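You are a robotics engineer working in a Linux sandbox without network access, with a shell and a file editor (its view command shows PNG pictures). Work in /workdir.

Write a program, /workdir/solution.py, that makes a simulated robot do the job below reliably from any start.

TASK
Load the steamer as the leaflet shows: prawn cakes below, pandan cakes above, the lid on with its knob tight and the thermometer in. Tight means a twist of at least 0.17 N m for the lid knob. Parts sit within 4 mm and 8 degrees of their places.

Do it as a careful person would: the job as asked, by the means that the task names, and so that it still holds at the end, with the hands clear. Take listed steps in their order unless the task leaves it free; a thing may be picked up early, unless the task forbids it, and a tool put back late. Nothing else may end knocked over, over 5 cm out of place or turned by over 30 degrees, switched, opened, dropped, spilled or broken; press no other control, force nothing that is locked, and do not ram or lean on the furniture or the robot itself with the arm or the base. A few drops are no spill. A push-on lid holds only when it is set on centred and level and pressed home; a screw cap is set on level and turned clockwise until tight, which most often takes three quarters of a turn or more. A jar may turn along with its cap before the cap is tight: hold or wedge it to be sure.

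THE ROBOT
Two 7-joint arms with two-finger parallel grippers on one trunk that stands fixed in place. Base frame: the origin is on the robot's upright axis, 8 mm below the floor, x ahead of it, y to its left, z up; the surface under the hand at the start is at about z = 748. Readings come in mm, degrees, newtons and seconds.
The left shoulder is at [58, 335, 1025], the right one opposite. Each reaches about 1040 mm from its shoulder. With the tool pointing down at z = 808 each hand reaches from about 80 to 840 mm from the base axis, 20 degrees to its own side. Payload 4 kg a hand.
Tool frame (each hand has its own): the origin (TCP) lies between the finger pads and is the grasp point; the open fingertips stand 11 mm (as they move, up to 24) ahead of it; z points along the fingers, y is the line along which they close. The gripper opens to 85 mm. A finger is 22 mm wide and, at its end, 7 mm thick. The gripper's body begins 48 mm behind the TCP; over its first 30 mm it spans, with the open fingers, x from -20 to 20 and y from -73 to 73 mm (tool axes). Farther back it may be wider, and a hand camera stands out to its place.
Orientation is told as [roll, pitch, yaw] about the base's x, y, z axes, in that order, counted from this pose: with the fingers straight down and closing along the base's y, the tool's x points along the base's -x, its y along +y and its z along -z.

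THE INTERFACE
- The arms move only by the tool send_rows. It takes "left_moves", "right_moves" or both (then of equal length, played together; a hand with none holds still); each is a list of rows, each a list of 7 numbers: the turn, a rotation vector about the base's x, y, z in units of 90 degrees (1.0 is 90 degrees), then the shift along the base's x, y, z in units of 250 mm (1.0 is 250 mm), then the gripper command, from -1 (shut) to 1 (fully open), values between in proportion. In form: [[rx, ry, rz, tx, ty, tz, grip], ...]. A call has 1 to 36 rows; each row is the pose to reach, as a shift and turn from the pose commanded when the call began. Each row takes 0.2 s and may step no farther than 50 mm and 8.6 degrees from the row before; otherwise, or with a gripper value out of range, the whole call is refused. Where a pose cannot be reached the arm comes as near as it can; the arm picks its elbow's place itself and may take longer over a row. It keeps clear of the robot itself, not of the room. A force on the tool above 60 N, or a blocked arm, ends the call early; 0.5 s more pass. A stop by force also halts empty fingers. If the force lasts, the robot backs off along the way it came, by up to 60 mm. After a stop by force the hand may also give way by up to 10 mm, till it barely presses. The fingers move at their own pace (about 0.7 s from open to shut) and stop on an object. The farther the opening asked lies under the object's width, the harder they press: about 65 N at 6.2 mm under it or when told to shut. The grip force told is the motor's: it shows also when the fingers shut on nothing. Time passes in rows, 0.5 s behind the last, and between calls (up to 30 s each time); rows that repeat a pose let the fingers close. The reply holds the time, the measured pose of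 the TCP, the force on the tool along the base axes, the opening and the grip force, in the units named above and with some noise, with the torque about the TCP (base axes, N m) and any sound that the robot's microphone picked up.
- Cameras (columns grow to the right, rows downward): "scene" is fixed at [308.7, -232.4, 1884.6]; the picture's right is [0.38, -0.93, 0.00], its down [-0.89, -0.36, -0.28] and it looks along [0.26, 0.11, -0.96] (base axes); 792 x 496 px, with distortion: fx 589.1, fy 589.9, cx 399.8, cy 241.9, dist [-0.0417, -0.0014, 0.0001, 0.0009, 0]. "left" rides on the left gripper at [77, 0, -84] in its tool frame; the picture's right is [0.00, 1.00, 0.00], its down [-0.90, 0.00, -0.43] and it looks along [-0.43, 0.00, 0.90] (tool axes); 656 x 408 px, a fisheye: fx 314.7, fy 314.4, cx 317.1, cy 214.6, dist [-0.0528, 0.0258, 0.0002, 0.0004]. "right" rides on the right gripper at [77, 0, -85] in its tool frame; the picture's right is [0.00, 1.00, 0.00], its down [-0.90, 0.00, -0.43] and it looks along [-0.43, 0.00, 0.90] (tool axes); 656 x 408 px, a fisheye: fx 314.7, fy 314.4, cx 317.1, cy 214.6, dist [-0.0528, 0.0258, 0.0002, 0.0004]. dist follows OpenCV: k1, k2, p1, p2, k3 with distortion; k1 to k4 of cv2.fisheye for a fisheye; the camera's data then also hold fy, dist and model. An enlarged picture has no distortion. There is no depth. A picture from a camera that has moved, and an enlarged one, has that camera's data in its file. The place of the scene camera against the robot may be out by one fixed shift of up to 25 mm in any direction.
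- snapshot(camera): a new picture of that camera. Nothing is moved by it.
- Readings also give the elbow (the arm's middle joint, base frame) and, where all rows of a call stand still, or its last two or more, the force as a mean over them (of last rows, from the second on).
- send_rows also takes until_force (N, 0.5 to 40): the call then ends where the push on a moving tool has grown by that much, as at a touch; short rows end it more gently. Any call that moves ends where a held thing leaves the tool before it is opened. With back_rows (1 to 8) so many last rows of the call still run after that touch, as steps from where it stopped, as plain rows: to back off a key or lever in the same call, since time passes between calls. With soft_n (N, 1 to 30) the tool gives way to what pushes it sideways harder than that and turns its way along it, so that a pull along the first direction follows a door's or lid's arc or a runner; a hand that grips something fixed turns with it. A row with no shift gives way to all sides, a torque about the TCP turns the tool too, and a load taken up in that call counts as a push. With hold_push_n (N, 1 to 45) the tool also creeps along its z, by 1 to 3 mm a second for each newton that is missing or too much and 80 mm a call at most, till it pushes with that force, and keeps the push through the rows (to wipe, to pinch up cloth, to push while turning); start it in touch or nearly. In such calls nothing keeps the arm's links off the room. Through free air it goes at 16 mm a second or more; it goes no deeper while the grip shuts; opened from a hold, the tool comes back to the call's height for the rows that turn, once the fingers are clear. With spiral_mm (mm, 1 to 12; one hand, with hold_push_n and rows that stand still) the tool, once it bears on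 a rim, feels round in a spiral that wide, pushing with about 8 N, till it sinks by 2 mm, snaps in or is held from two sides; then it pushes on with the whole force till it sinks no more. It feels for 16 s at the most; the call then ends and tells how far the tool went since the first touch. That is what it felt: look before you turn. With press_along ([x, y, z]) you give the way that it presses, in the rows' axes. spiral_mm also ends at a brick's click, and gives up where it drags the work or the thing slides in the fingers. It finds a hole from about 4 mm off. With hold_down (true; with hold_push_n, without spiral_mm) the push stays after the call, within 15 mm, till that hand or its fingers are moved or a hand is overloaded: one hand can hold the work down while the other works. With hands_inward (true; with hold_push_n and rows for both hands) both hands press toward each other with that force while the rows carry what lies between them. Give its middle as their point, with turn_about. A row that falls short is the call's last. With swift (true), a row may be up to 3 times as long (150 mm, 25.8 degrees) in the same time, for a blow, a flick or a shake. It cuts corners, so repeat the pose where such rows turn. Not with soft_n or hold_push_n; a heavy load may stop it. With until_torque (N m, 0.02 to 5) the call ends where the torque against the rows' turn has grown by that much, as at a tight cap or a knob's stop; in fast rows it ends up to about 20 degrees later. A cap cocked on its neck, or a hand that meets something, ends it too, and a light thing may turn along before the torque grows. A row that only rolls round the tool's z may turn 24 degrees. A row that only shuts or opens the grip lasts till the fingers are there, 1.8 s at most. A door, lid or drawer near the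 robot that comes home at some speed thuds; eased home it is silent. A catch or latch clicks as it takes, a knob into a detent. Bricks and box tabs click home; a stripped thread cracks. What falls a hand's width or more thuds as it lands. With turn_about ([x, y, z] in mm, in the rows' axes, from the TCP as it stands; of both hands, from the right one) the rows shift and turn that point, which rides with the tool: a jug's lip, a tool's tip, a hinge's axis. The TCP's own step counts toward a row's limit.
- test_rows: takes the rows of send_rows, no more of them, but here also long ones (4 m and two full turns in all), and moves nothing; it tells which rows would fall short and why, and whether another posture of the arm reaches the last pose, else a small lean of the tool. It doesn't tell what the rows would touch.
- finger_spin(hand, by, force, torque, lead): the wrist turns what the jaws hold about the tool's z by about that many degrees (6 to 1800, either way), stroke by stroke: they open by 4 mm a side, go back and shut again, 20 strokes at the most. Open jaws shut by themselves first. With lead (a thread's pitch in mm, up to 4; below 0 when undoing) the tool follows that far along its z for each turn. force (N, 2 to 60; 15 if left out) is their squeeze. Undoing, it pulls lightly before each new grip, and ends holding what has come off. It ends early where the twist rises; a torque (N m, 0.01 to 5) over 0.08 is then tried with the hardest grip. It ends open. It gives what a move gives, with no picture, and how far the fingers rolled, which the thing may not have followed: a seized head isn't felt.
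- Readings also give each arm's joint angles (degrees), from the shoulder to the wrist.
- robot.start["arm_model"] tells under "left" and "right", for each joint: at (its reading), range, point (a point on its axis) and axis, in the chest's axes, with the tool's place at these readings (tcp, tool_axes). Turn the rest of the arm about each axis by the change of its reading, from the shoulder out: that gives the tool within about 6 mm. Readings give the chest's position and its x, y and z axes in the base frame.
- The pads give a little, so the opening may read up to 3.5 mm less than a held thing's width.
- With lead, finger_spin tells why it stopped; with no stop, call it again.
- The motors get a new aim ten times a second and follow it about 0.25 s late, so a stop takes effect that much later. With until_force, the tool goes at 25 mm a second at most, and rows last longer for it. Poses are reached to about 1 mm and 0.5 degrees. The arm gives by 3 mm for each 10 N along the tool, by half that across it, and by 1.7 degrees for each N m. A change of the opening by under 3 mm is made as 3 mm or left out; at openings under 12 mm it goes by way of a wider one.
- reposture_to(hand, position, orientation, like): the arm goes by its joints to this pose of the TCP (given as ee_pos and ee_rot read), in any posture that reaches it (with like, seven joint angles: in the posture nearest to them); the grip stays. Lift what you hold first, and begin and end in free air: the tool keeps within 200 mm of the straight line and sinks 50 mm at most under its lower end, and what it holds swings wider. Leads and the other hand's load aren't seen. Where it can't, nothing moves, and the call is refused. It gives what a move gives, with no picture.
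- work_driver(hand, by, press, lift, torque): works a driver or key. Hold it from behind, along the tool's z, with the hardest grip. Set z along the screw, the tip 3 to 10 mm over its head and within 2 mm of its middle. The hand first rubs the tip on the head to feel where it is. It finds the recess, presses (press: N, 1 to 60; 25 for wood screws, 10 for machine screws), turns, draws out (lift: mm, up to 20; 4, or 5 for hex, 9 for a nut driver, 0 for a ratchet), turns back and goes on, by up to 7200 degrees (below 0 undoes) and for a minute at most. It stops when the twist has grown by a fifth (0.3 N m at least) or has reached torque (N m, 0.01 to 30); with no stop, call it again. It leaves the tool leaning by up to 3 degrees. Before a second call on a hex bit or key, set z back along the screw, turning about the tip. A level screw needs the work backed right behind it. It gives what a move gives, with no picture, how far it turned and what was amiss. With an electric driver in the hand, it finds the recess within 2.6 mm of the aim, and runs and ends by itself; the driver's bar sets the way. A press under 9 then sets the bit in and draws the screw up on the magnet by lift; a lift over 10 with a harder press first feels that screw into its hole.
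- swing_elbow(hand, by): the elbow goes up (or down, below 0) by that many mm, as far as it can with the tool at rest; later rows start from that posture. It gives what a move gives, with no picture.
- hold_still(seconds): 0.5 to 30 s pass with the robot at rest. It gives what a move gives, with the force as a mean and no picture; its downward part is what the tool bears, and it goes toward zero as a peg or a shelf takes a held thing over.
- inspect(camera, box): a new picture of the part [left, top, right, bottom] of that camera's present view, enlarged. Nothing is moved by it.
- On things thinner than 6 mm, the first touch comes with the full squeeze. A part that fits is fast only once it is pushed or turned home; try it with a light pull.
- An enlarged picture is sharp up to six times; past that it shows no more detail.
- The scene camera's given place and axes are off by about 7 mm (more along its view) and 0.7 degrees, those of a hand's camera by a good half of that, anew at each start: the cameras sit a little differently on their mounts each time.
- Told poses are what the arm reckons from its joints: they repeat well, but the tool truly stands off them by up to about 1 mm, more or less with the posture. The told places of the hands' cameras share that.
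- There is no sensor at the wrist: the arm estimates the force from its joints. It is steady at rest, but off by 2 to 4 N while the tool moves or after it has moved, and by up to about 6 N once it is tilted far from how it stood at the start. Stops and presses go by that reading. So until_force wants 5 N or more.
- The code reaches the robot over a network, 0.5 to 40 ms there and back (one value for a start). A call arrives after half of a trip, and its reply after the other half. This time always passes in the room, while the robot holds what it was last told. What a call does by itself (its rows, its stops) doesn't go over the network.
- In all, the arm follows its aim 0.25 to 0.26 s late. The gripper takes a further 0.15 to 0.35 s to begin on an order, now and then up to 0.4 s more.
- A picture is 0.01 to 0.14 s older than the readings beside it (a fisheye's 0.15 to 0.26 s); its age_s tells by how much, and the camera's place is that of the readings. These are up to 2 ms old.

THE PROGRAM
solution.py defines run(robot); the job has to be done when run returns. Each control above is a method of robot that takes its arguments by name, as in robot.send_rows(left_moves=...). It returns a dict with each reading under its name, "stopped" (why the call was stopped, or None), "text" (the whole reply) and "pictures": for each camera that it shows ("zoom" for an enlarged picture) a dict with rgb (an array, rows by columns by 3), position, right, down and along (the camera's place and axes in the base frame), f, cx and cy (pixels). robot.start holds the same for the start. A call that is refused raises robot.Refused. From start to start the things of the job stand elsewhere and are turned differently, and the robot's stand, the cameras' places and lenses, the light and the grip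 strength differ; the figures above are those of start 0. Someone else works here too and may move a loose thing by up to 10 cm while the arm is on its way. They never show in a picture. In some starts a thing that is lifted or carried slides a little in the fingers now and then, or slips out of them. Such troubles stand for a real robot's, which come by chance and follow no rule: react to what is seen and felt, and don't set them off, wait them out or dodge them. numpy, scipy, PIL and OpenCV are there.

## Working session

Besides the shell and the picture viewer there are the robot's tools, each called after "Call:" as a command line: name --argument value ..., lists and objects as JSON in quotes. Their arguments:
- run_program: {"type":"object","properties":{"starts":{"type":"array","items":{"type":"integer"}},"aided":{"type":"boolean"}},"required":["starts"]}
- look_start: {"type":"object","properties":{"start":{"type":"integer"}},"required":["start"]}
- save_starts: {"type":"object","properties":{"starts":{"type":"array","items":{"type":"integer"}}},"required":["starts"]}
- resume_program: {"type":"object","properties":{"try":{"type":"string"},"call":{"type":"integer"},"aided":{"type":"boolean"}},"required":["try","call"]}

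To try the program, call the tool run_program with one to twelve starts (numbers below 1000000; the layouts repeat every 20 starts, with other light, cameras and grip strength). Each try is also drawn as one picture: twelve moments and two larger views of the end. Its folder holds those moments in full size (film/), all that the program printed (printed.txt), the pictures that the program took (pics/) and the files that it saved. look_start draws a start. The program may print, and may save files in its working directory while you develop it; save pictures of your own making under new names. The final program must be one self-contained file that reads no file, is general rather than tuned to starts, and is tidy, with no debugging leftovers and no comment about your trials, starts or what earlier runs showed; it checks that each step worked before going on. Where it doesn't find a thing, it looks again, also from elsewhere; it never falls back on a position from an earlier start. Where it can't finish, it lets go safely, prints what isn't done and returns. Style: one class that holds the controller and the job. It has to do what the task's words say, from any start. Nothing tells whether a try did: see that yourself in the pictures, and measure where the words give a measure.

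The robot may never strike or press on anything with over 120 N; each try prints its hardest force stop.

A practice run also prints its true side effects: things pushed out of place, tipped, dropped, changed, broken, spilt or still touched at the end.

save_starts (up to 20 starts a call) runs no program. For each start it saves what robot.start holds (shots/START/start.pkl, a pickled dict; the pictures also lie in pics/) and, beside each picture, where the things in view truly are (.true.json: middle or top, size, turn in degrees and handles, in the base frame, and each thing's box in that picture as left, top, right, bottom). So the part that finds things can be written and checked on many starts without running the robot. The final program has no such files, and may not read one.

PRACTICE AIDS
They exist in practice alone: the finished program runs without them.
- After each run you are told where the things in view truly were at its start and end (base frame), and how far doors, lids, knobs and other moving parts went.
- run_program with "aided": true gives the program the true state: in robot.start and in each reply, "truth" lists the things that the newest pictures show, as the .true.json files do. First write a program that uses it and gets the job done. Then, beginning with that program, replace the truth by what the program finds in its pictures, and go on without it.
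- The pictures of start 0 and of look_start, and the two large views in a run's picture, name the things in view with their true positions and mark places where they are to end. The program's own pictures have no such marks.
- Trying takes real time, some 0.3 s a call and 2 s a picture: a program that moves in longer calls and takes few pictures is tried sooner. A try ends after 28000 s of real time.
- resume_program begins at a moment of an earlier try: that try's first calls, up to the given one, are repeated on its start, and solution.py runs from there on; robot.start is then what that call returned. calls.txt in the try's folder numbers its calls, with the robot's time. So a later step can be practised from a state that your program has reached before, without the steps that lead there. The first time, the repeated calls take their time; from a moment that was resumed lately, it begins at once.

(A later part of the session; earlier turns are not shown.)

Call:
run_program --starts '[435,414,400,404,403,411,412,418,409,410,416,402]' --aided true

```text
start 435: the program ran to its end; ended at 876 s after 351 calls; force stops 0; side effects: none; picture: runs/057_start435/film.png
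truly, at the start (base frame, mm): steamer pot middle [573.0, -40.0, 772.0], turned -85.0 degrees; steamer tier middle [665.0, 233.0, 757.0], turned -88.0 degrees; prawn rice cake middle [432.0, 111.0, 747.0], turned -170.0 degrees; prawn rice cake middle [397.0, 307.0, 747.0], turned 26.0 degrees; prawn rice cake middle [430.0, 388.0, 747.0], turned 154.0 degrees; prawn rice cake middle [664.0, 419.0, 747.0], turned -28.0 degrees; prawn rice cake middle [584.0, 384.0, 747.0], turned -108.0 degrees; steamer tier middle [673.0, -256.0, 757.0], turned -88.0 degrees; pandan rice cake middle [518.0, 208.0, 747.0], turned -68.0 degrees; pandan rice cake middle [508.0, 287.0, 747.0], turned -102.0 degrees; pandan rice cake middle [509.0, 123.0, 747.0], turned -169.0 degrees; pandan rice cake middle [519.0, -192.0, 747.0], turned -76.0 degrees; pandan rice cake middle [444.0, -230.0, 747.0], turned -29.0 degrees; steamer lid middle [547.0, -467.0, 760.0], turned -92.0 degrees; thermometer middle [880.0, -406.0, 750.0], turned -156.0 degrees; lid knob middle [773.0, -410.0, 746.0], turned -102.0 degrees
truly, at the end (base frame, mm): steamer pot middle [573.0, -40.0, 772.0], turned -85.0 degrees; steamer tier middle [573.0, -40.0, 825.0], turned -85.0 degrees; prawn rice cake middle [613.0, -6.0, 822.0], turned -109.0 degrees; prawn rice cake middle [562.0, -92.0, 822.0], turned -77.0 degrees; prawn rice cake middle [520.0, -44.0, 822.0], turned -154.0 degrees; prawn rice cake middle [553.0, 9.0, 822.0], turned -14.0 degrees; prawn rice cake middle [619.0, -67.0, 822.0], turned -151.0 degrees; steamer tier middle [673.0, -256.0, 757.0], turned -88.0 degrees; pandan rice cake middle [518.0, 208.0, 747.0], turned -68.0 degrees; pandan rice cake middle [508.0, 287.0, 747.0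], turned -102.0 degrees; pandan rice cake middle [509.0, 123.0, 747.0], turned -169.0 degrees; pandan rice cake middle [519.0, -192.0, 747.0], turned -76.0 degrees; pandan rice cake middle [444.0, -230.0, 747.0], turned -29.0 degrees; steamer lid middle [547.0, -467.0, 760.0], turned -92.0 degrees; thermometer middle [880.0, -406.0, 750.0], turned -156.0 degrees; lid knob middle [773.0, -410.0, 746.0], turned -102.0 degrees
Not done: the prawn cakes, the upper tier, the pandan cakes, the lid, the knob, tightening the knob

start 414: the program ran to its end; ended at 2182 s after 1385 calls; force stops 0; side effects: none; picture: runs/057_start414/film.png
truly, at the start (base frame, mm): steamer pot middle [575.0, 102.0, 769.0], turned -84.0 degrees; steamer tier middle [619.0, 325.0, 754.0], turned 92.0 degrees; prawn rice cake middle [368.0, 564.0, 744.0], turned 77.0 degrees; prawn rice cake middle [373.0, 384.0, 744.0], turned -93.0 degrees; prawn rice cake middle [587.0, 483.0, 744.0], turned 110.0 degrees; prawn rice cake middle [455.0, 404.0, 744.0], turned -68.0 degrees; prawn rice cake middle [474.0, 524.0, 744.0], turned -81.0 degrees; steamer tier middle [645.0, -107.0, 754.0], turned -85.0 degrees; pandan rice cake middle [448.0, 257.0, 744.0], turned -81.0 degrees; pandan rice cake middle [358.0, 175.0, 744.0], turned 127.0 degrees; pandan rice cake middle [471.0, 332.0, 744.0], turned -85.0 degrees; pandan rice cake middle [453.0, -81.0, 744.0], turned -87.0 degrees; pandan rice cake middle [421.0, -175.0, 744.0], turned -4.0 degrees; steamer lid middle [506.0, -341.0, 757.0], turned 12.0 degrees; thermometer middle [477.0, -183.0, 747.0], turned 66.0 degrees; lid knob middle [801.0, -309.0, 743.0], turned 111.0 degrees
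truly, at the end (base frame, mm): steamer pot middle [575.0, 102.0, 769.0], turned -84.0 degrees; steamer tier middle [576.0, 104.0, 822.0], turned 60.0 degrees; steamer tier middle [577.0, 104.0, 860.0], turned -87.0 degrees; steamer lid middle [577.0, 103.0, 901.0], turned -86.0 degrees; thermometer middle [477.0, -183.0, 747.0], turned 66.0 degrees; lid knob middle [577.0, 103.0, 927.0], turned 148.0 degrees; thermometer rest middle [687.0, -327.0, 748.0], turned -85.0 degrees; slotted steel die middle [513.0, -592.0, 741.0], turned -85.0 degrees; brass die middle [515.0, -682.0, 741.0], turned -85.0 degrees
The steamer is loaded.

start 400: the program ran to its end; ended at 1805 s after 1025 calls; force stops 0; side effects: none; picture: runs/057_start400/film.png
truly, at the start (base frame, mm): steamer pot middle [639.0, -21.0, 786.0], turned -94.0 degrees; steamer tier middle [719.0, 184.0, 771.0], turned -94.0 degrees; prawn rice cake middle [496.0, 289.0, 761.0], turned -134.0 degrees; prawn rice cake middle [708.0, 337.0, 761.0], turned -176.0 degrees; prawn rice cake middle [522.0, 420.0, 761.0], turned -156.0 degrees; prawn rice cake middle [577.0, 265.0, 761.0], turned -107.0 degrees; prawn rice cake middle [611.0, 401.0, 761.0], turned 155.0 degrees; steamer tier middle [696.0, -263.0, 771.0], turned -105.0 degrees; pandan rice cake middle [461.0, 48.0, 761.0], turned 47.0 degrees; pandan rice cake middle [538.0, 166.0, 761.0], turned -63.0 degrees; pandan rice cake middle [459.0, 141.0, 761.0], turned 2.0 degrees; pandan rice cake middle [453.0, -232.0, 761.0], turned -107.0 degrees; pandan rice cake middle [535.0, -274.0, 761.0], turned 101.0 degrees; steamer lid middle [522.0, -504.0, 774.0], turned 101.0 degrees; thermometer middle [764.0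, -535.0, 758.0], turned 9.0 degrees; lid knob middle [748.0, -431.0, 760.0], turned 15.0 degrees
truly, at the end (base frame, mm): steamer pot middle [641.0, -25.0, 786.0], turned -94.0 degrees; steamer tier middle [642.0, -27.0, 839.0], turned -94.0 degrees; steamer tier middle [642.0, -29.0, 877.0], turned -95.0 degrees; steamer lid middle [647.0, -28.0, 921.0], turned -88.0 degrees; thermometer middle [764.0, -535.0, 758.0], turned 9.0 degrees; lid knob middle [645.0, -29.0, 947.0], turned 34.0 degrees; thermometer rest middle [682.0, -483.0, 765.0], turned -94.0 degrees; slotted steel die middle [470.0, -719.0, 758.0], turned -94.0 degrees; brass die middle [459.0, -809.0, 758.0], turned -94.0 degrees
Setback: stopped in row 2 (right hand): the held thing left the tool; the commanded pose is now the measured one
Setback: the knob is not where it was
Setback: the knob is not where it was
Setback: the knob is not where it was
Setback: the knob is not where it was
Setback: the knob is not where it was
Setback: the knob is not where it was
Setback: the knob is not where it was
Setback: the knob is not where it was
Setback: the knob is not where it was
The steamer is loaded.

start 404: the program ran to its end; ended at 2422 s after 1462 calls; force stops 0; side effects: none; picture: runs/057_start404/film.png
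truly, at the start (base frame, mm): steamer pot middle [565.0, -29.0, 774.0], turned -85.0 degrees; steamer tier middle [619.0, 203.0, 759.0], turned -89.0 degrees; prawn rice cake middle [545.0, 348.0, 749.0], turned 143.0 degrees; prawn rice cake middle [389.0, 277.0, 749.0], turned 83.0 degrees; prawn rice cake middle [431.0, 384.0, 749.0], turned 76.0 degrees; prawn rice cake middle [462.0, 304.0, 749.0], turned -83.0 degrees; prawn rice cake middle [662.0, 376.0, 749.0], turned 111.0 degrees; steamer tier middle [626.0, -254.0, 759.0], turned -87.0 degrees; pandan rice cake middle [392.0, 143.0, 749.0], turned -56.0 degrees; pandan rice cake middle [379.0, 11.0, 749.0], turned 103.0 degrees; pandan rice cake middle [460.0, 223.0, 749.0], turned -88.0 degrees; pandan rice cake middle [384.0, -138.0, 749.0], turned 106.0 degrees; pandan rice cake middle [405.0, -233.0, 749.0], turned -103.0 degrees; steamer lid middle [485.0, -501.0, 762.0], turned 176.0 degrees; thermometer middle [493.0, -249.0, 753.0], turned -29.0 degrees; lid knob middle [643.0, -396.0, 748.0], turned -69.0 degrees
truly, at the end (base frame, mm): steamer pot middle [565.0, -30.0, 774.0], turned -85.0 degrees; steamer tier middle [567.0, -31.0, 827.0], turned -86.0 degrees; steamer tier middle [568.0, -31.0, 865.0], turned -87.0 degrees; pandan rice cake middle [553.0, -83.0, 863.0], turned 169.0 degrees; steamer lid middle [566.0, -29.0, 906.0], turned -85.0 degrees; thermometer middle [493.0, -249.0, 753.0], turned -29.0 degrees; lid knob middle [566.0, -29.0, 932.0], turned 36.0 degrees; thermometer rest middle [644.0, -465.0, 758.0], turned -89.0 degrees; slotted steel die middle [455.0, -719.0, 746.0], turned -89.0 degrees; brass die middle [452.0, -809.0, 746.0], turned -89.0 degrees;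 wooden cradle middle [582.0, -817.0, 745.0], turned -89.0 degrees
The steamer is loaded.

start 403: the program ran to its end; ended at 2547 s after 1515 calls; force stops 0; side effects: none; picture: runs/057_start403/film.png
truly, at the start (base frame, mm): steamer pot middle [469.0, -3.0, 775.0], turned -87.0 degrees; steamer tier middle [538.0, 226.0, 760.0], turned -90.0 degrees; prawn rice cake middle [514.0, 403.0, 750.0], turned 6.0 degrees; prawn rice cake middle [380.0, 198.0, 750.0], turned 169.0 degrees; prawn rice cake middle [376.0, 477.0, 750.0], turned -29.0 degrees; prawn rice cake middle [341.0, 374.0, 750.0], turned 132.0 degrees; prawn rice cake middle [589.0, 377.0, 750.0], turned 4.0 degrees; steamer tier middle [538.0, -240.0, 760.0], turned -92.0 degrees; pandan rice cake middle [432.0, 383.0, 750.0], turned 56.0 degrees; pandan rice cake middle [291.0, 151.0, 750.0], turned 0.0 degrees; pandan rice cake middle [357.0, 279.0, 750.0], turned -161.0 degrees; pandan rice cake middle [336.0, -176.0, 750.0], turned 165.0 degrees; pandan rice cake middle [389.0, -251.0, 750.0], turned 0.0 degrees; steamer lid middle [380.0, -391.0, 763.0], turned -92.0 degrees; thermometer middle [414.0, -578.0, 747.0], turned 125.0 degrees; lid knob middle [713.0, -335.0, 749.0], turned -74.0 degrees
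truly, at the end (base frame, mm): steamer pot middle [469.0, -4.0, 775.0], turned -87.0 degrees; steamer tier middle [470.0, -6.0, 828.0], turned -87.0 degrees; steamer tier middle [471.0, -7.0, 866.0], turned -92.0 degrees; steamer lid middle [472.0, -8.0, 907.0], turned -87.0 degrees; thermometer middle [414.0, -578.0, 747.0], turned 125.0 degrees; lid knob middle [472.0, -8.0, 933.0], turned -15.0 degrees; thermometer rest middle [541.0, -455.0, 754.0], turned -92.0 degrees; slotted steel die middle [336.0, -697.0, 747.0], turned -92.0 degrees
Setback: the pandan cake 2 slipped out of the right hand
The steamer is loaded.

start 411: the program ran to its end; ended at 2390 s after 1458 calls; force stops 0; side effects: none; picture: runs/057_start411/film.png
truly, at the start (base frame, mm): steamer pot middle [498.0, 5.0, 780.0], turned -92.0 degrees; steamer tier middle [597.0, 260.0, 765.0], turned -93.0 degrees; prawn rice cake middle [446.0, 255.0, 755.0], turned -145.0 degrees; prawn rice cake middle [676.0, 423.0, 755.0], turned -2.0 degrees; prawn rice cake middle [424.0, 452.0, 755.0], turned -135.0 degrees; prawn rice cake middle [346.0, 196.0, 755.0], turned -95.0 degrees; prawn rice cake middle [328.0, 471.0, 755.0], turned -32.0 degrees; steamer tier middle [591.0, -220.0, 765.0], turned -85.0 degrees; pandan rice cake middle [400.0, 360.0, 755.0], turned 51.0 degrees; pandan rice cake middle [423.0, 166.0, 755.0], turned 124.0 degrees; pandan rice cake middle [542.0, 456.0, 755.0], turned -12.0 degrees; pandan rice cake middle [352.0, -154.0, 755.0], turned -96.0 degrees; pandan rice cake middle [410.0, -282.0, 755.0], turned -165.0 degrees; steamer lid middle [409.0, -453.0, 768.0], turned 10.0 degrees; thermometer middle [772.0, -314.0, 758.0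], turned -9.0 degrees; lid knob middle [566.0, -490.0, 753.0], turned -61.0 degrees
truly, at the end (base frame, mm): steamer pot middle [500.0, 2.0, 780.0], turned -92.0 degrees; steamer tier middle [502.0, 1.0, 833.0], turned -91.0 degrees; steamer tier middle [503.0, 0.0, 871.0], turned -93.0 degrees; pandan rice cake middle [546.0, -31.0, 870.0], turned 113.0 degrees; steamer lid middle [508.0, -2.0, 915.0], turned -89.0 degrees; thermometer middle [772.0, -314.0, 758.0], turned -9.0 degrees; lid knob middle [506.0, -1.0, 941.0], turned 64.0 degrees; thermometer rest middle [587.0, -425.0, 759.0], turned -90.0 degrees; slotted steel die middle [391.0, -674.0, 752.0], turned -90.0 degrees; wooden cradle middle [516.0, -775.0, 750.0], turned -90.0 degrees; brass die middle [386.0, -764.0, 752.0], turned -90.0 degrees
The steamer is loaded.

start 412: the program ran to its end; ended at 2327 s after 1417 calls; force stops 2, the hardest at 60 N; side effects: none; picture: runs/057_start412/film.png
truly, at the start (base frame, mm): steamer pot middle [584.0, -51.0, 774.0], turned -93.0 degrees; steamer tier middle [703.0, 163.0, 759.0], turned -7.0 degrees; prawn rice cake middle [454.0, 101.0, 749.0], turned -65.0 degrees; prawn rice cake middle [442.0, 418.0, 749.0], turned 172.0 degrees; prawn rice cake middle [536.0, 400.0, 749.0], turned 146.0 degrees; prawn rice cake middle [715.0, 331.0, 749.0], turned -140.0 degrees; prawn rice cake middle [466.0, 312.0, 749.0], turned 158.0 degrees; steamer tier middle [689.0, -273.0, 759.0], turned -90.0 degrees; pandan rice cake middle [555.0, 276.0, 749.0], turned -9.0 degrees; pandan rice cake middle [390.0, -32.0, 749.0], turned -121.0 degrees; pandan rice cake middle [538.0, 188.0, 749.0], turned -84.0 degrees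; pandan rice cake middle [476.0, -198.0, 749.0], turned 105.0 degrees; pandan rice cake middle [510.0, -282.0, 749.0], turned 53.0 degrees; steamer lid middle [488.0, -477.0, 762.0], turned -92.0 degrees; thermometer middle [800.0, -485.0, 752.0], turned -136.0 degrees; lid knob middle [634.0, -410.0, 748.0], turned -153.0 degrees
truly, at the end (base frame, mm): steamer pot middle [585.0, -50.0, 774.0], turned -93.0 degrees; steamer tier middle [586.0, -51.0, 827.0], turned -22.0 degrees; steamer tier middle [585.0, -51.0, 865.0], turned -94.0 degrees; pandan rice cake middle [564.0, -102.0, 862.0], turned 142.0 degrees; steamer lid middle [584.0, -51.0, 906.0], turned -93.0 degrees; thermometer middle [800.0, -485.0, 752.0], turned -136.0 degrees; lid knob middle [584.0, -51.0, 932.0], turned -109.0 degrees; thermometer rest middle [653.0, -511.0, 753.0], turned -92.0 degrees; slotted steel die middle [448.0, -753.0, 746.0], turned -92.0 degrees
Setback: stopped in row 1 (left hand): the force on the tool passed its limit at 60 N (the readings are from after the stop); the commanded pose is now the measured one
Setback: stopped in row 2 (left hand): the force on the tool passed its limit at 60 N (the readings are from after the stop); the commanded pose is now the measured one
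The steamer is loaded.

start 418: the program ran to its end; ended at 2670 s after 1537 calls; force stops 0; side effects: none; picture: runs/057_start418/film.png
truly, at the start (base frame, mm): steamer pot middle [456.0, -115.0, 783.0], turned -95.0 degrees; steamer tier middle [541.0, 96.0, 768.0], turned -94.0 degrees; prawn rice cake middle [350.0, 253.0, 758.0], turned 25.0 degrees; prawn rice cake middle [366.0, 79.0, 758.0], turned 178.0 degrees; prawn rice cake middle [459.0, 279.0, 758.0], turned -149.0 degrees; prawn rice cake middle [281.0, -94.0, 758.0], turned -83.0 degrees; prawn rice cake middle [362.0, 340.0, 758.0], turned 115.0 degrees; steamer tier middle [532.0, -363.0, 768.0], turned -91.0 degrees; pandan rice cake middle [698.0, 199.0, 758.0], turned -100.0 degrees; pandan rice cake middle [384.0, 164.0, 758.0], turned -35.0 degrees; pandan rice cake middle [288.0, 143.0, 758.0], turned 34.0 degrees; pandan rice cake middle [276.0, -174.0, 758.0], turned 77.0 degrees; pandan rice cake middle [294.0, -271.0, 758.0], turned -59.0 degrees; steamer lid middle [355.0, -462.0, 771.0], turned -91.0 degrees; thermometer middle [521.0, -642.0, 766.0], turned -135.0 degrees; lid knob middle [647.0, -515.0, 757.0], turned -149.0 degrees
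truly, at the end (base frame, mm): steamer pot middle [456.0, -115.0, 783.0], turned -95.0 degrees; steamer tier middle [458.0, -116.0, 836.0], turned -96.0 degrees; steamer tier middle [456.0, -115.0, 874.0], turned -26.0 degrees; steamer lid middle [455.0, -115.0, 916.0], turned -97.0 degrees; thermometer middle [521.0, -642.0, 766.0], turned -135.0 degrees; lid knob middle [455.0, -115.0, 942.0], turned -116.0 degrees; thermometer rest middle [520.0, -553.0, 762.0], turned -93.0 degrees; slotted steel die middle [312.0, -792.0, 755.0], turned -93.0 degrees; wooden cradle middle [432.0, -898.0, 753.0], turned -93.0 degrees
Setback: the pandan cake 9 slipped out of the left hand
The steamer is loaded.

start 409: the program ran to its end; ended at 2394 s after 1474 calls; force stops 0; side effects: none; picture: runs/057_start409/film.png
truly, at the start (base frame, mm): steamer pot middle [606.0, -67.0, 777.0], turned -85.0 degrees; steamer tier middle [644.0, 190.0, 762.0], turned -85.0 degrees; prawn rice cake middle [456.0, 391.0, 752.0], turned -133.0 degrees; prawn rice cake middle [433.0, 246.0, 752.0], turned -37.0 degrees; prawn rice cake middle [384.0, 350.0, 752.0], turned -178.0 degrees; prawn rice cake middle [628.0, 433.0, 752.0], turned 94.0 degrees; prawn rice cake middle [536.0, 321.0, 752.0], turned 90.0 degrees; steamer tier middle [692.0, -309.0, 762.0], turned -86.0 degrees; pandan rice cake middle [447.0, 170.0, 752.0], turned -75.0 degrees; pandan rice cake middle [442.0, 93.0, 752.0], turned 105.0 degrees; pandan rice cake middle [645.0, 353.0, 752.0], turned 107.0 degrees; pandan rice cake middle [451.0, -305.0, 752.0], turned 89.0 degrees; pandan rice cake middle [547.0, -276.0, 752.0], turned -176.0 degrees; steamer lid middle [520.0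, -466.0, 765.0], turned -84.0 degrees; thermometer middle [861.0, -413.0, 749.0], turned 65.0 degrees; lid knob middle [779.0, -549.0, 751.0], turned 17.0 degrees
truly, at the end (base frame, mm): steamer pot middle [606.0, -67.0, 777.0], turned -85.0 degrees; steamer tier middle [608.0, -67.0, 830.0], turned -85.0 degrees; steamer tier middle [608.0, -67.0, 868.0], turned -86.0 degrees; pandan rice cake middle [596.0, -119.0, 865.0], turned 166.0 degrees; steamer lid middle [607.0, -66.0, 909.0], turned -86.0 degrees; thermometer middle [861.0, -413.0, 749.0], turned 65.0 degrees; lid knob middle [607.0, -66.0, 935.0], turned 52.0 degrees; thermometer rest middle [704.0, -485.0, 756.0], turned -86.0 degrees; slotted steel die middle [527.0, -749.0, 749.0], turned -86.0 degrees; brass die middle [529.0, -839.0, 749.0], turned -86.0 degrees
Setback: the pandan cake 2 slipped out of the left hand
The steamer is loaded.

start 410: the program ran to its end; ended at 2243 s after 1397 calls; force stops 0; side effects: none; picture: runs/057_start410/film.png
truly, at the start (base frame, mm): steamer pot middle [433.0, 2.0, 768.0], turned 96.0 degrees; steamer tier middle [581.0, 265.0, 753.0], turned -86.0 degrees; prawn rice cake middle [389.0, 381.0, 743.0], turned -162.0 degrees; prawn rice cake middle [326.0, 296.0, 743.0], turned -107.0 degrees; prawn rice cake middle [379.0, 149.0, 743.0], turned -82.0 degrees; prawn rice cake middle [436.0, 313.0, 743.0], turned -79.0 degrees; prawn rice cake middle [316.0, 447.0, 743.0], turned -1.0 degrees; steamer tier middle [592.0, -206.0, 753.0], turned -80.0 degrees; pandan rice cake middle [476.0, 461.0, 743.0], turned 110.0 degrees; pandan rice cake middle [324.0, 215.0, 743.0], turned 73.0 degrees; pandan rice cake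 middle [409.0, 223.0, 743.0], turned -84.0 degrees; pandan rice cake middle [366.0, -152.0, 743.0], turned 156.0 degrees; pandan rice cake middle [431.0, -258.0, 743.0], turned -33.0 degrees; steamer lid middle [463.0, -508.0, 756.0], turned 180.0 degrees; thermometer middle [771.0, -336.0, 747.0], turned -37.0 degrees; lid knob middle [715.0, -496.0, 742.0], turned -126.0 degrees
truly, at the end (base frame, mm): steamer pot middle [433.0, 2.0, 768.0], turned 96.0 degrees; steamer tier middle [433.0, 1.0, 821.0], turned -84.0 degrees; steamer tier middle [434.0, 1.0, 859.0], turned -83.0 degrees; pandan rice cake middle [424.0, -51.0, 856.0], turned -65.0 degrees; steamer lid middle [432.0, 2.0, 900.0], turned -84.0 degrees; thermometer middle [771.0, -336.0, 747.0], turned -37.0 degrees; lid knob middle [432.0, 2.0, 926.0], turned -66.0 degrees; thermometer rest middle [623.0, -428.0, 747.0], turned -85.0 degrees; slotted steel die middle [452.0, -696.0, 740.0], turned -85.0 degrees; wooden cradle middle [586.0, -783.0, 738.0], turned -85.0 degrees; brass die middle [456.0, -786.0, 740.0], turned -85.0 degrees
The steamer is loaded.

start 416: the program ran to its end; ended at 516 s after 250 calls; force stops 0; side effects: none; picture: runs/057_start416/film.png
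truly, at the start (base frame, mm): steamer pot middle [596.0, 47.0, 770.0], turned -82.0 degrees; steamer tier middle [658.0, 269.0, 755.0], turned -87.0 degrees; prawn rice cake middle [420.0, 224.0, 745.0], turned 91.0 degrees; prawn rice cake middle [398.0, 418.0, 745.0], turned -49.0 degrees; prawn rice cake middle [489.0, 360.0, 745.0], turned 115.0 degrees; prawn rice cake middle [568.0, 479.0, 745.0], turned 0.0 degrees; prawn rice cake middle [780.0, 441.0, 745.0], turned -63.0 degrees; steamer tier middle [696.0, -186.0, 755.0], turned -85.0 degrees; pandan rice cake middle [488.0, 447.0, 745.0], turned -102.0 degrees; pandan rice cake middle [405.0, 115.0, 745.0], turned 139.0 degrees; pandan rice cake middle [496.0, 226.0, 745.0], turned 83.0 degrees; pandan rice cake middle [527.0, -115.0, 745.0], turned 134.0 degrees; pandan rice cake middle [488.0, -217.0, 745.0], turned 46.0 degrees; steamer lid middle [530.0, -445.0, 758.0], turned -79.0 degrees; thermometer middle [829.0, -369.0, 748.0], turned 146.0 degrees; lid knob middle [764.0, -483.0, 743.0], turned 66.0 degrees
truly, at the end (base frame, mm): steamer pot middle [596.0, 46.0, 770.0], turned -82.0 degrees; steamer tier middle [635.0, 184.0, 796.0], turned -85.0 degrees; prawn rice cake middle [420.0, 224.0, 745.0], turned 91.0 degrees; prawn rice cake middle [398.0, 418.0, 745.0], turned -49.0 degrees; prawn rice cake middle [489.0, 360.0, 745.0], turned 115.0 degrees; prawn rice cake middle [568.0, 479.0, 745.0], turned 0.0 degrees; prawn rice cake middle [780.0, 441.0, 745.0], turned -63.0 degrees; steamer tier middle [696.0, -186.0, 755.0], turned -85.0 degrees; pandan rice cake middle [488.0, 447.0, 745.0], turned -102.0 degrees; pandan rice cake middle [405.0, 115.0, 745.0], turned 139.0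 degrees; pandan rice cake middle [496.0, 226.0, 745.0], turned 83.0 degrees; pandan rice cake middle [527.0, -115.0, 745.0], turned 134.0 degrees; pandan rice cake middle [488.0, -217.0, 745.0], turned 46.0 degrees; steamer lid middle [530.0, -445.0, 758.0], turned -79.0 degrees; thermometer middle [829.0, -369.0, 748.0], turned 146.0 degrees; lid knob middle [764.0, -483.0, 743.0], turned 66.0 degrees
Setback: the lower tier slipped out of the left hand
Setback: the lower tier is nowhere to be seen
Setback: the lower tier is nowhere to be seen
Setback: the lower tier is nowhere to be seen
Setback: the lower tier is nowhere to be seen
Setback: the lower tier is nowhere to be seen
Setback: the lower tier is nowhere to be seen
Not done: the lower tier, the prawn cakes, the upper tier, the pandan cakes, the lid, the knob, tightening the knob

start 402: the program ran to its end; ended at 2308 s after 1447 calls; force stops 0; side effects: none; picture: runs/057_start402/film.png
truly, at the start (base frame, mm): steamer pot middle [514.0, -71.0, 770.0], turned -88.0 degrees; steamer tier middle [611.0, 151.0, 755.0], turned -92.0 degrees; prawn rice cake middle [368.0, 314.0, 745.0], turned -99.0 degrees; prawn rice cake middle [459.0, 124.0, 745.0], turned 18.0 degrees; prawn rice cake middle [356.0, 230.0, 745.0], turned -112.0 degrees; prawn rice cake middle [473.0, 367.0, 745.0], turned 57.0 degrees; prawn rice cake middle [569.0, 360.0, 745.0], turned 87.0 degrees; steamer tier middle [644.0, -328.0, 755.0], turned -88.0 degrees; pandan rice cake middle [369.0, 74.0, 745.0], turned 21.0 degrees; pandan rice cake middle [453.0, 222.0, 745.0], turned -45.0 degrees; pandan rice cake middle [347.0, 391.0, 745.0], turned -62.0 degrees; pandan rice cake middle [432.0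, -267.0, 745.0], turned 175.0 degrees; pandan rice cake middle [343.0, -233.0, 745.0], turned -25.0 degrees; steamer lid middle [455.0, -437.0, 758.0], turned -88.0 degrees; thermometer middle [700.0, -456.0, 749.0], turned 81.0 degrees; lid knob middle [580.0, -576.0, 744.0], turned 25.0 degrees
truly, at the end (base frame, mm): steamer pot middle [514.0, -71.0, 770.0], turned -88.0 degrees; steamer tier middle [515.0, -71.0, 823.0], turned -88.0 degrees; steamer tier middle [515.0, -71.0, 861.0], turned -89.0 degrees; pandan rice cake middle [500.0, -122.0, 858.0], turned 35.0 degrees; steamer lid middle [514.0, -72.0, 902.0], turned -88.0 degrees; thermometer middle [700.0, -456.0, 749.0], turned 81.0 degrees; lid knob middle [514.0, -72.0, 928.0], turned 101.0 degrees; thermometer rest middle [628.0, -507.0, 749.0], turned -88.0 degrees; slotted steel die middle [441.0, -764.0, 742.0], turned -88.0 degrees; brass die middle [439.0, -854.0, 742.0], turned -88.0 degrees; wooden cradle middle [569.0, -860.0, 740.0], turned -88.0 degrees
The steamer is loaded.
```

```bash
cd /workdir && ls dev | head -100 && wc -l dev/p1.py dev/p2.py dev/p3.py dev/h.py && cat dev/mk.sh && ls runs | tail -30
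```

```text
a.py
base.py
cal0.py
cal0_left.npy
cal0_right.npy
cal1.py
core.py
e0.py
e1.py
e2.py
e3.py
e4.py
e5.py
e6.py
e7.py
e8.py
e9.py
ed.py
g1.py
gs.py
h.py
lg.sh
mk.sh
mkr.py
mont.py
ov.py
p1.py
p1_v3.py
p1_v4.py
p2.py
p2_v3.py
p2_v4.py
p3.py
p3_old.py
p3_v2.py
p3_v3.py
p3_v4.py
prof.py
res.py
rg.sh
sl.py
sol.py
solold.py
st.sh
sub.py
t1.py
t2.py
t3.py
t4.py
t5.py
t6.py
t7.py
t8.py
tg.sh
tj.py
tk.py
tr.py
ts.py
tz.py
u1.py
u2.py
u3.py
u4.py
u5.py
u6.py
u7.py
u8.py
util.py
v1.py
v2.py
v3.py
v4.py
v5.py
v_.py
vt.py
x1.py
x2.py
x3.py
x4.py
x5.py
  364 dev/p1.py
  266 dev/p2.py
  819 dev/p3.py
   74 dev/h.py
 1523 total
#!/bin/bash
# usage: mk.sh [LAST] [statefile]   or   mk.sh final
cd /workdir
cat dev/p1.py dev/p2.py dev/p3.py > dev/sol.py
if [ "$1" = final ]; then cp dev/sol.py solution.py; else
cat dev/sol.py dev/h.py > solution.py
echo "LAST=${1:-99}" >> solution.py
if [ -n "$2" ]; then echo "RESUME='$(base64 -w0 $2)'" >> solution.py; python3 -c "import pickle;print('call',pickle.load(open('$2','rb'))[0])"; fi
fi
python3 -m py_compile solution.py && wc -l dev/sol.py
052_start410
052_start411
053_start412
053_start413
053_start414
053_start415
053_start416
053_start417
053_start418
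053_start419
053_start433
053_start435
053_start437
053_start439
054_start435
055_start435
056_start435
057_start400
057_start402
057_start403
057_start404
057_start409
057_start410
057_start411
057_start412
057_start414
057_start416
057_start418
057_start435
tmp
```

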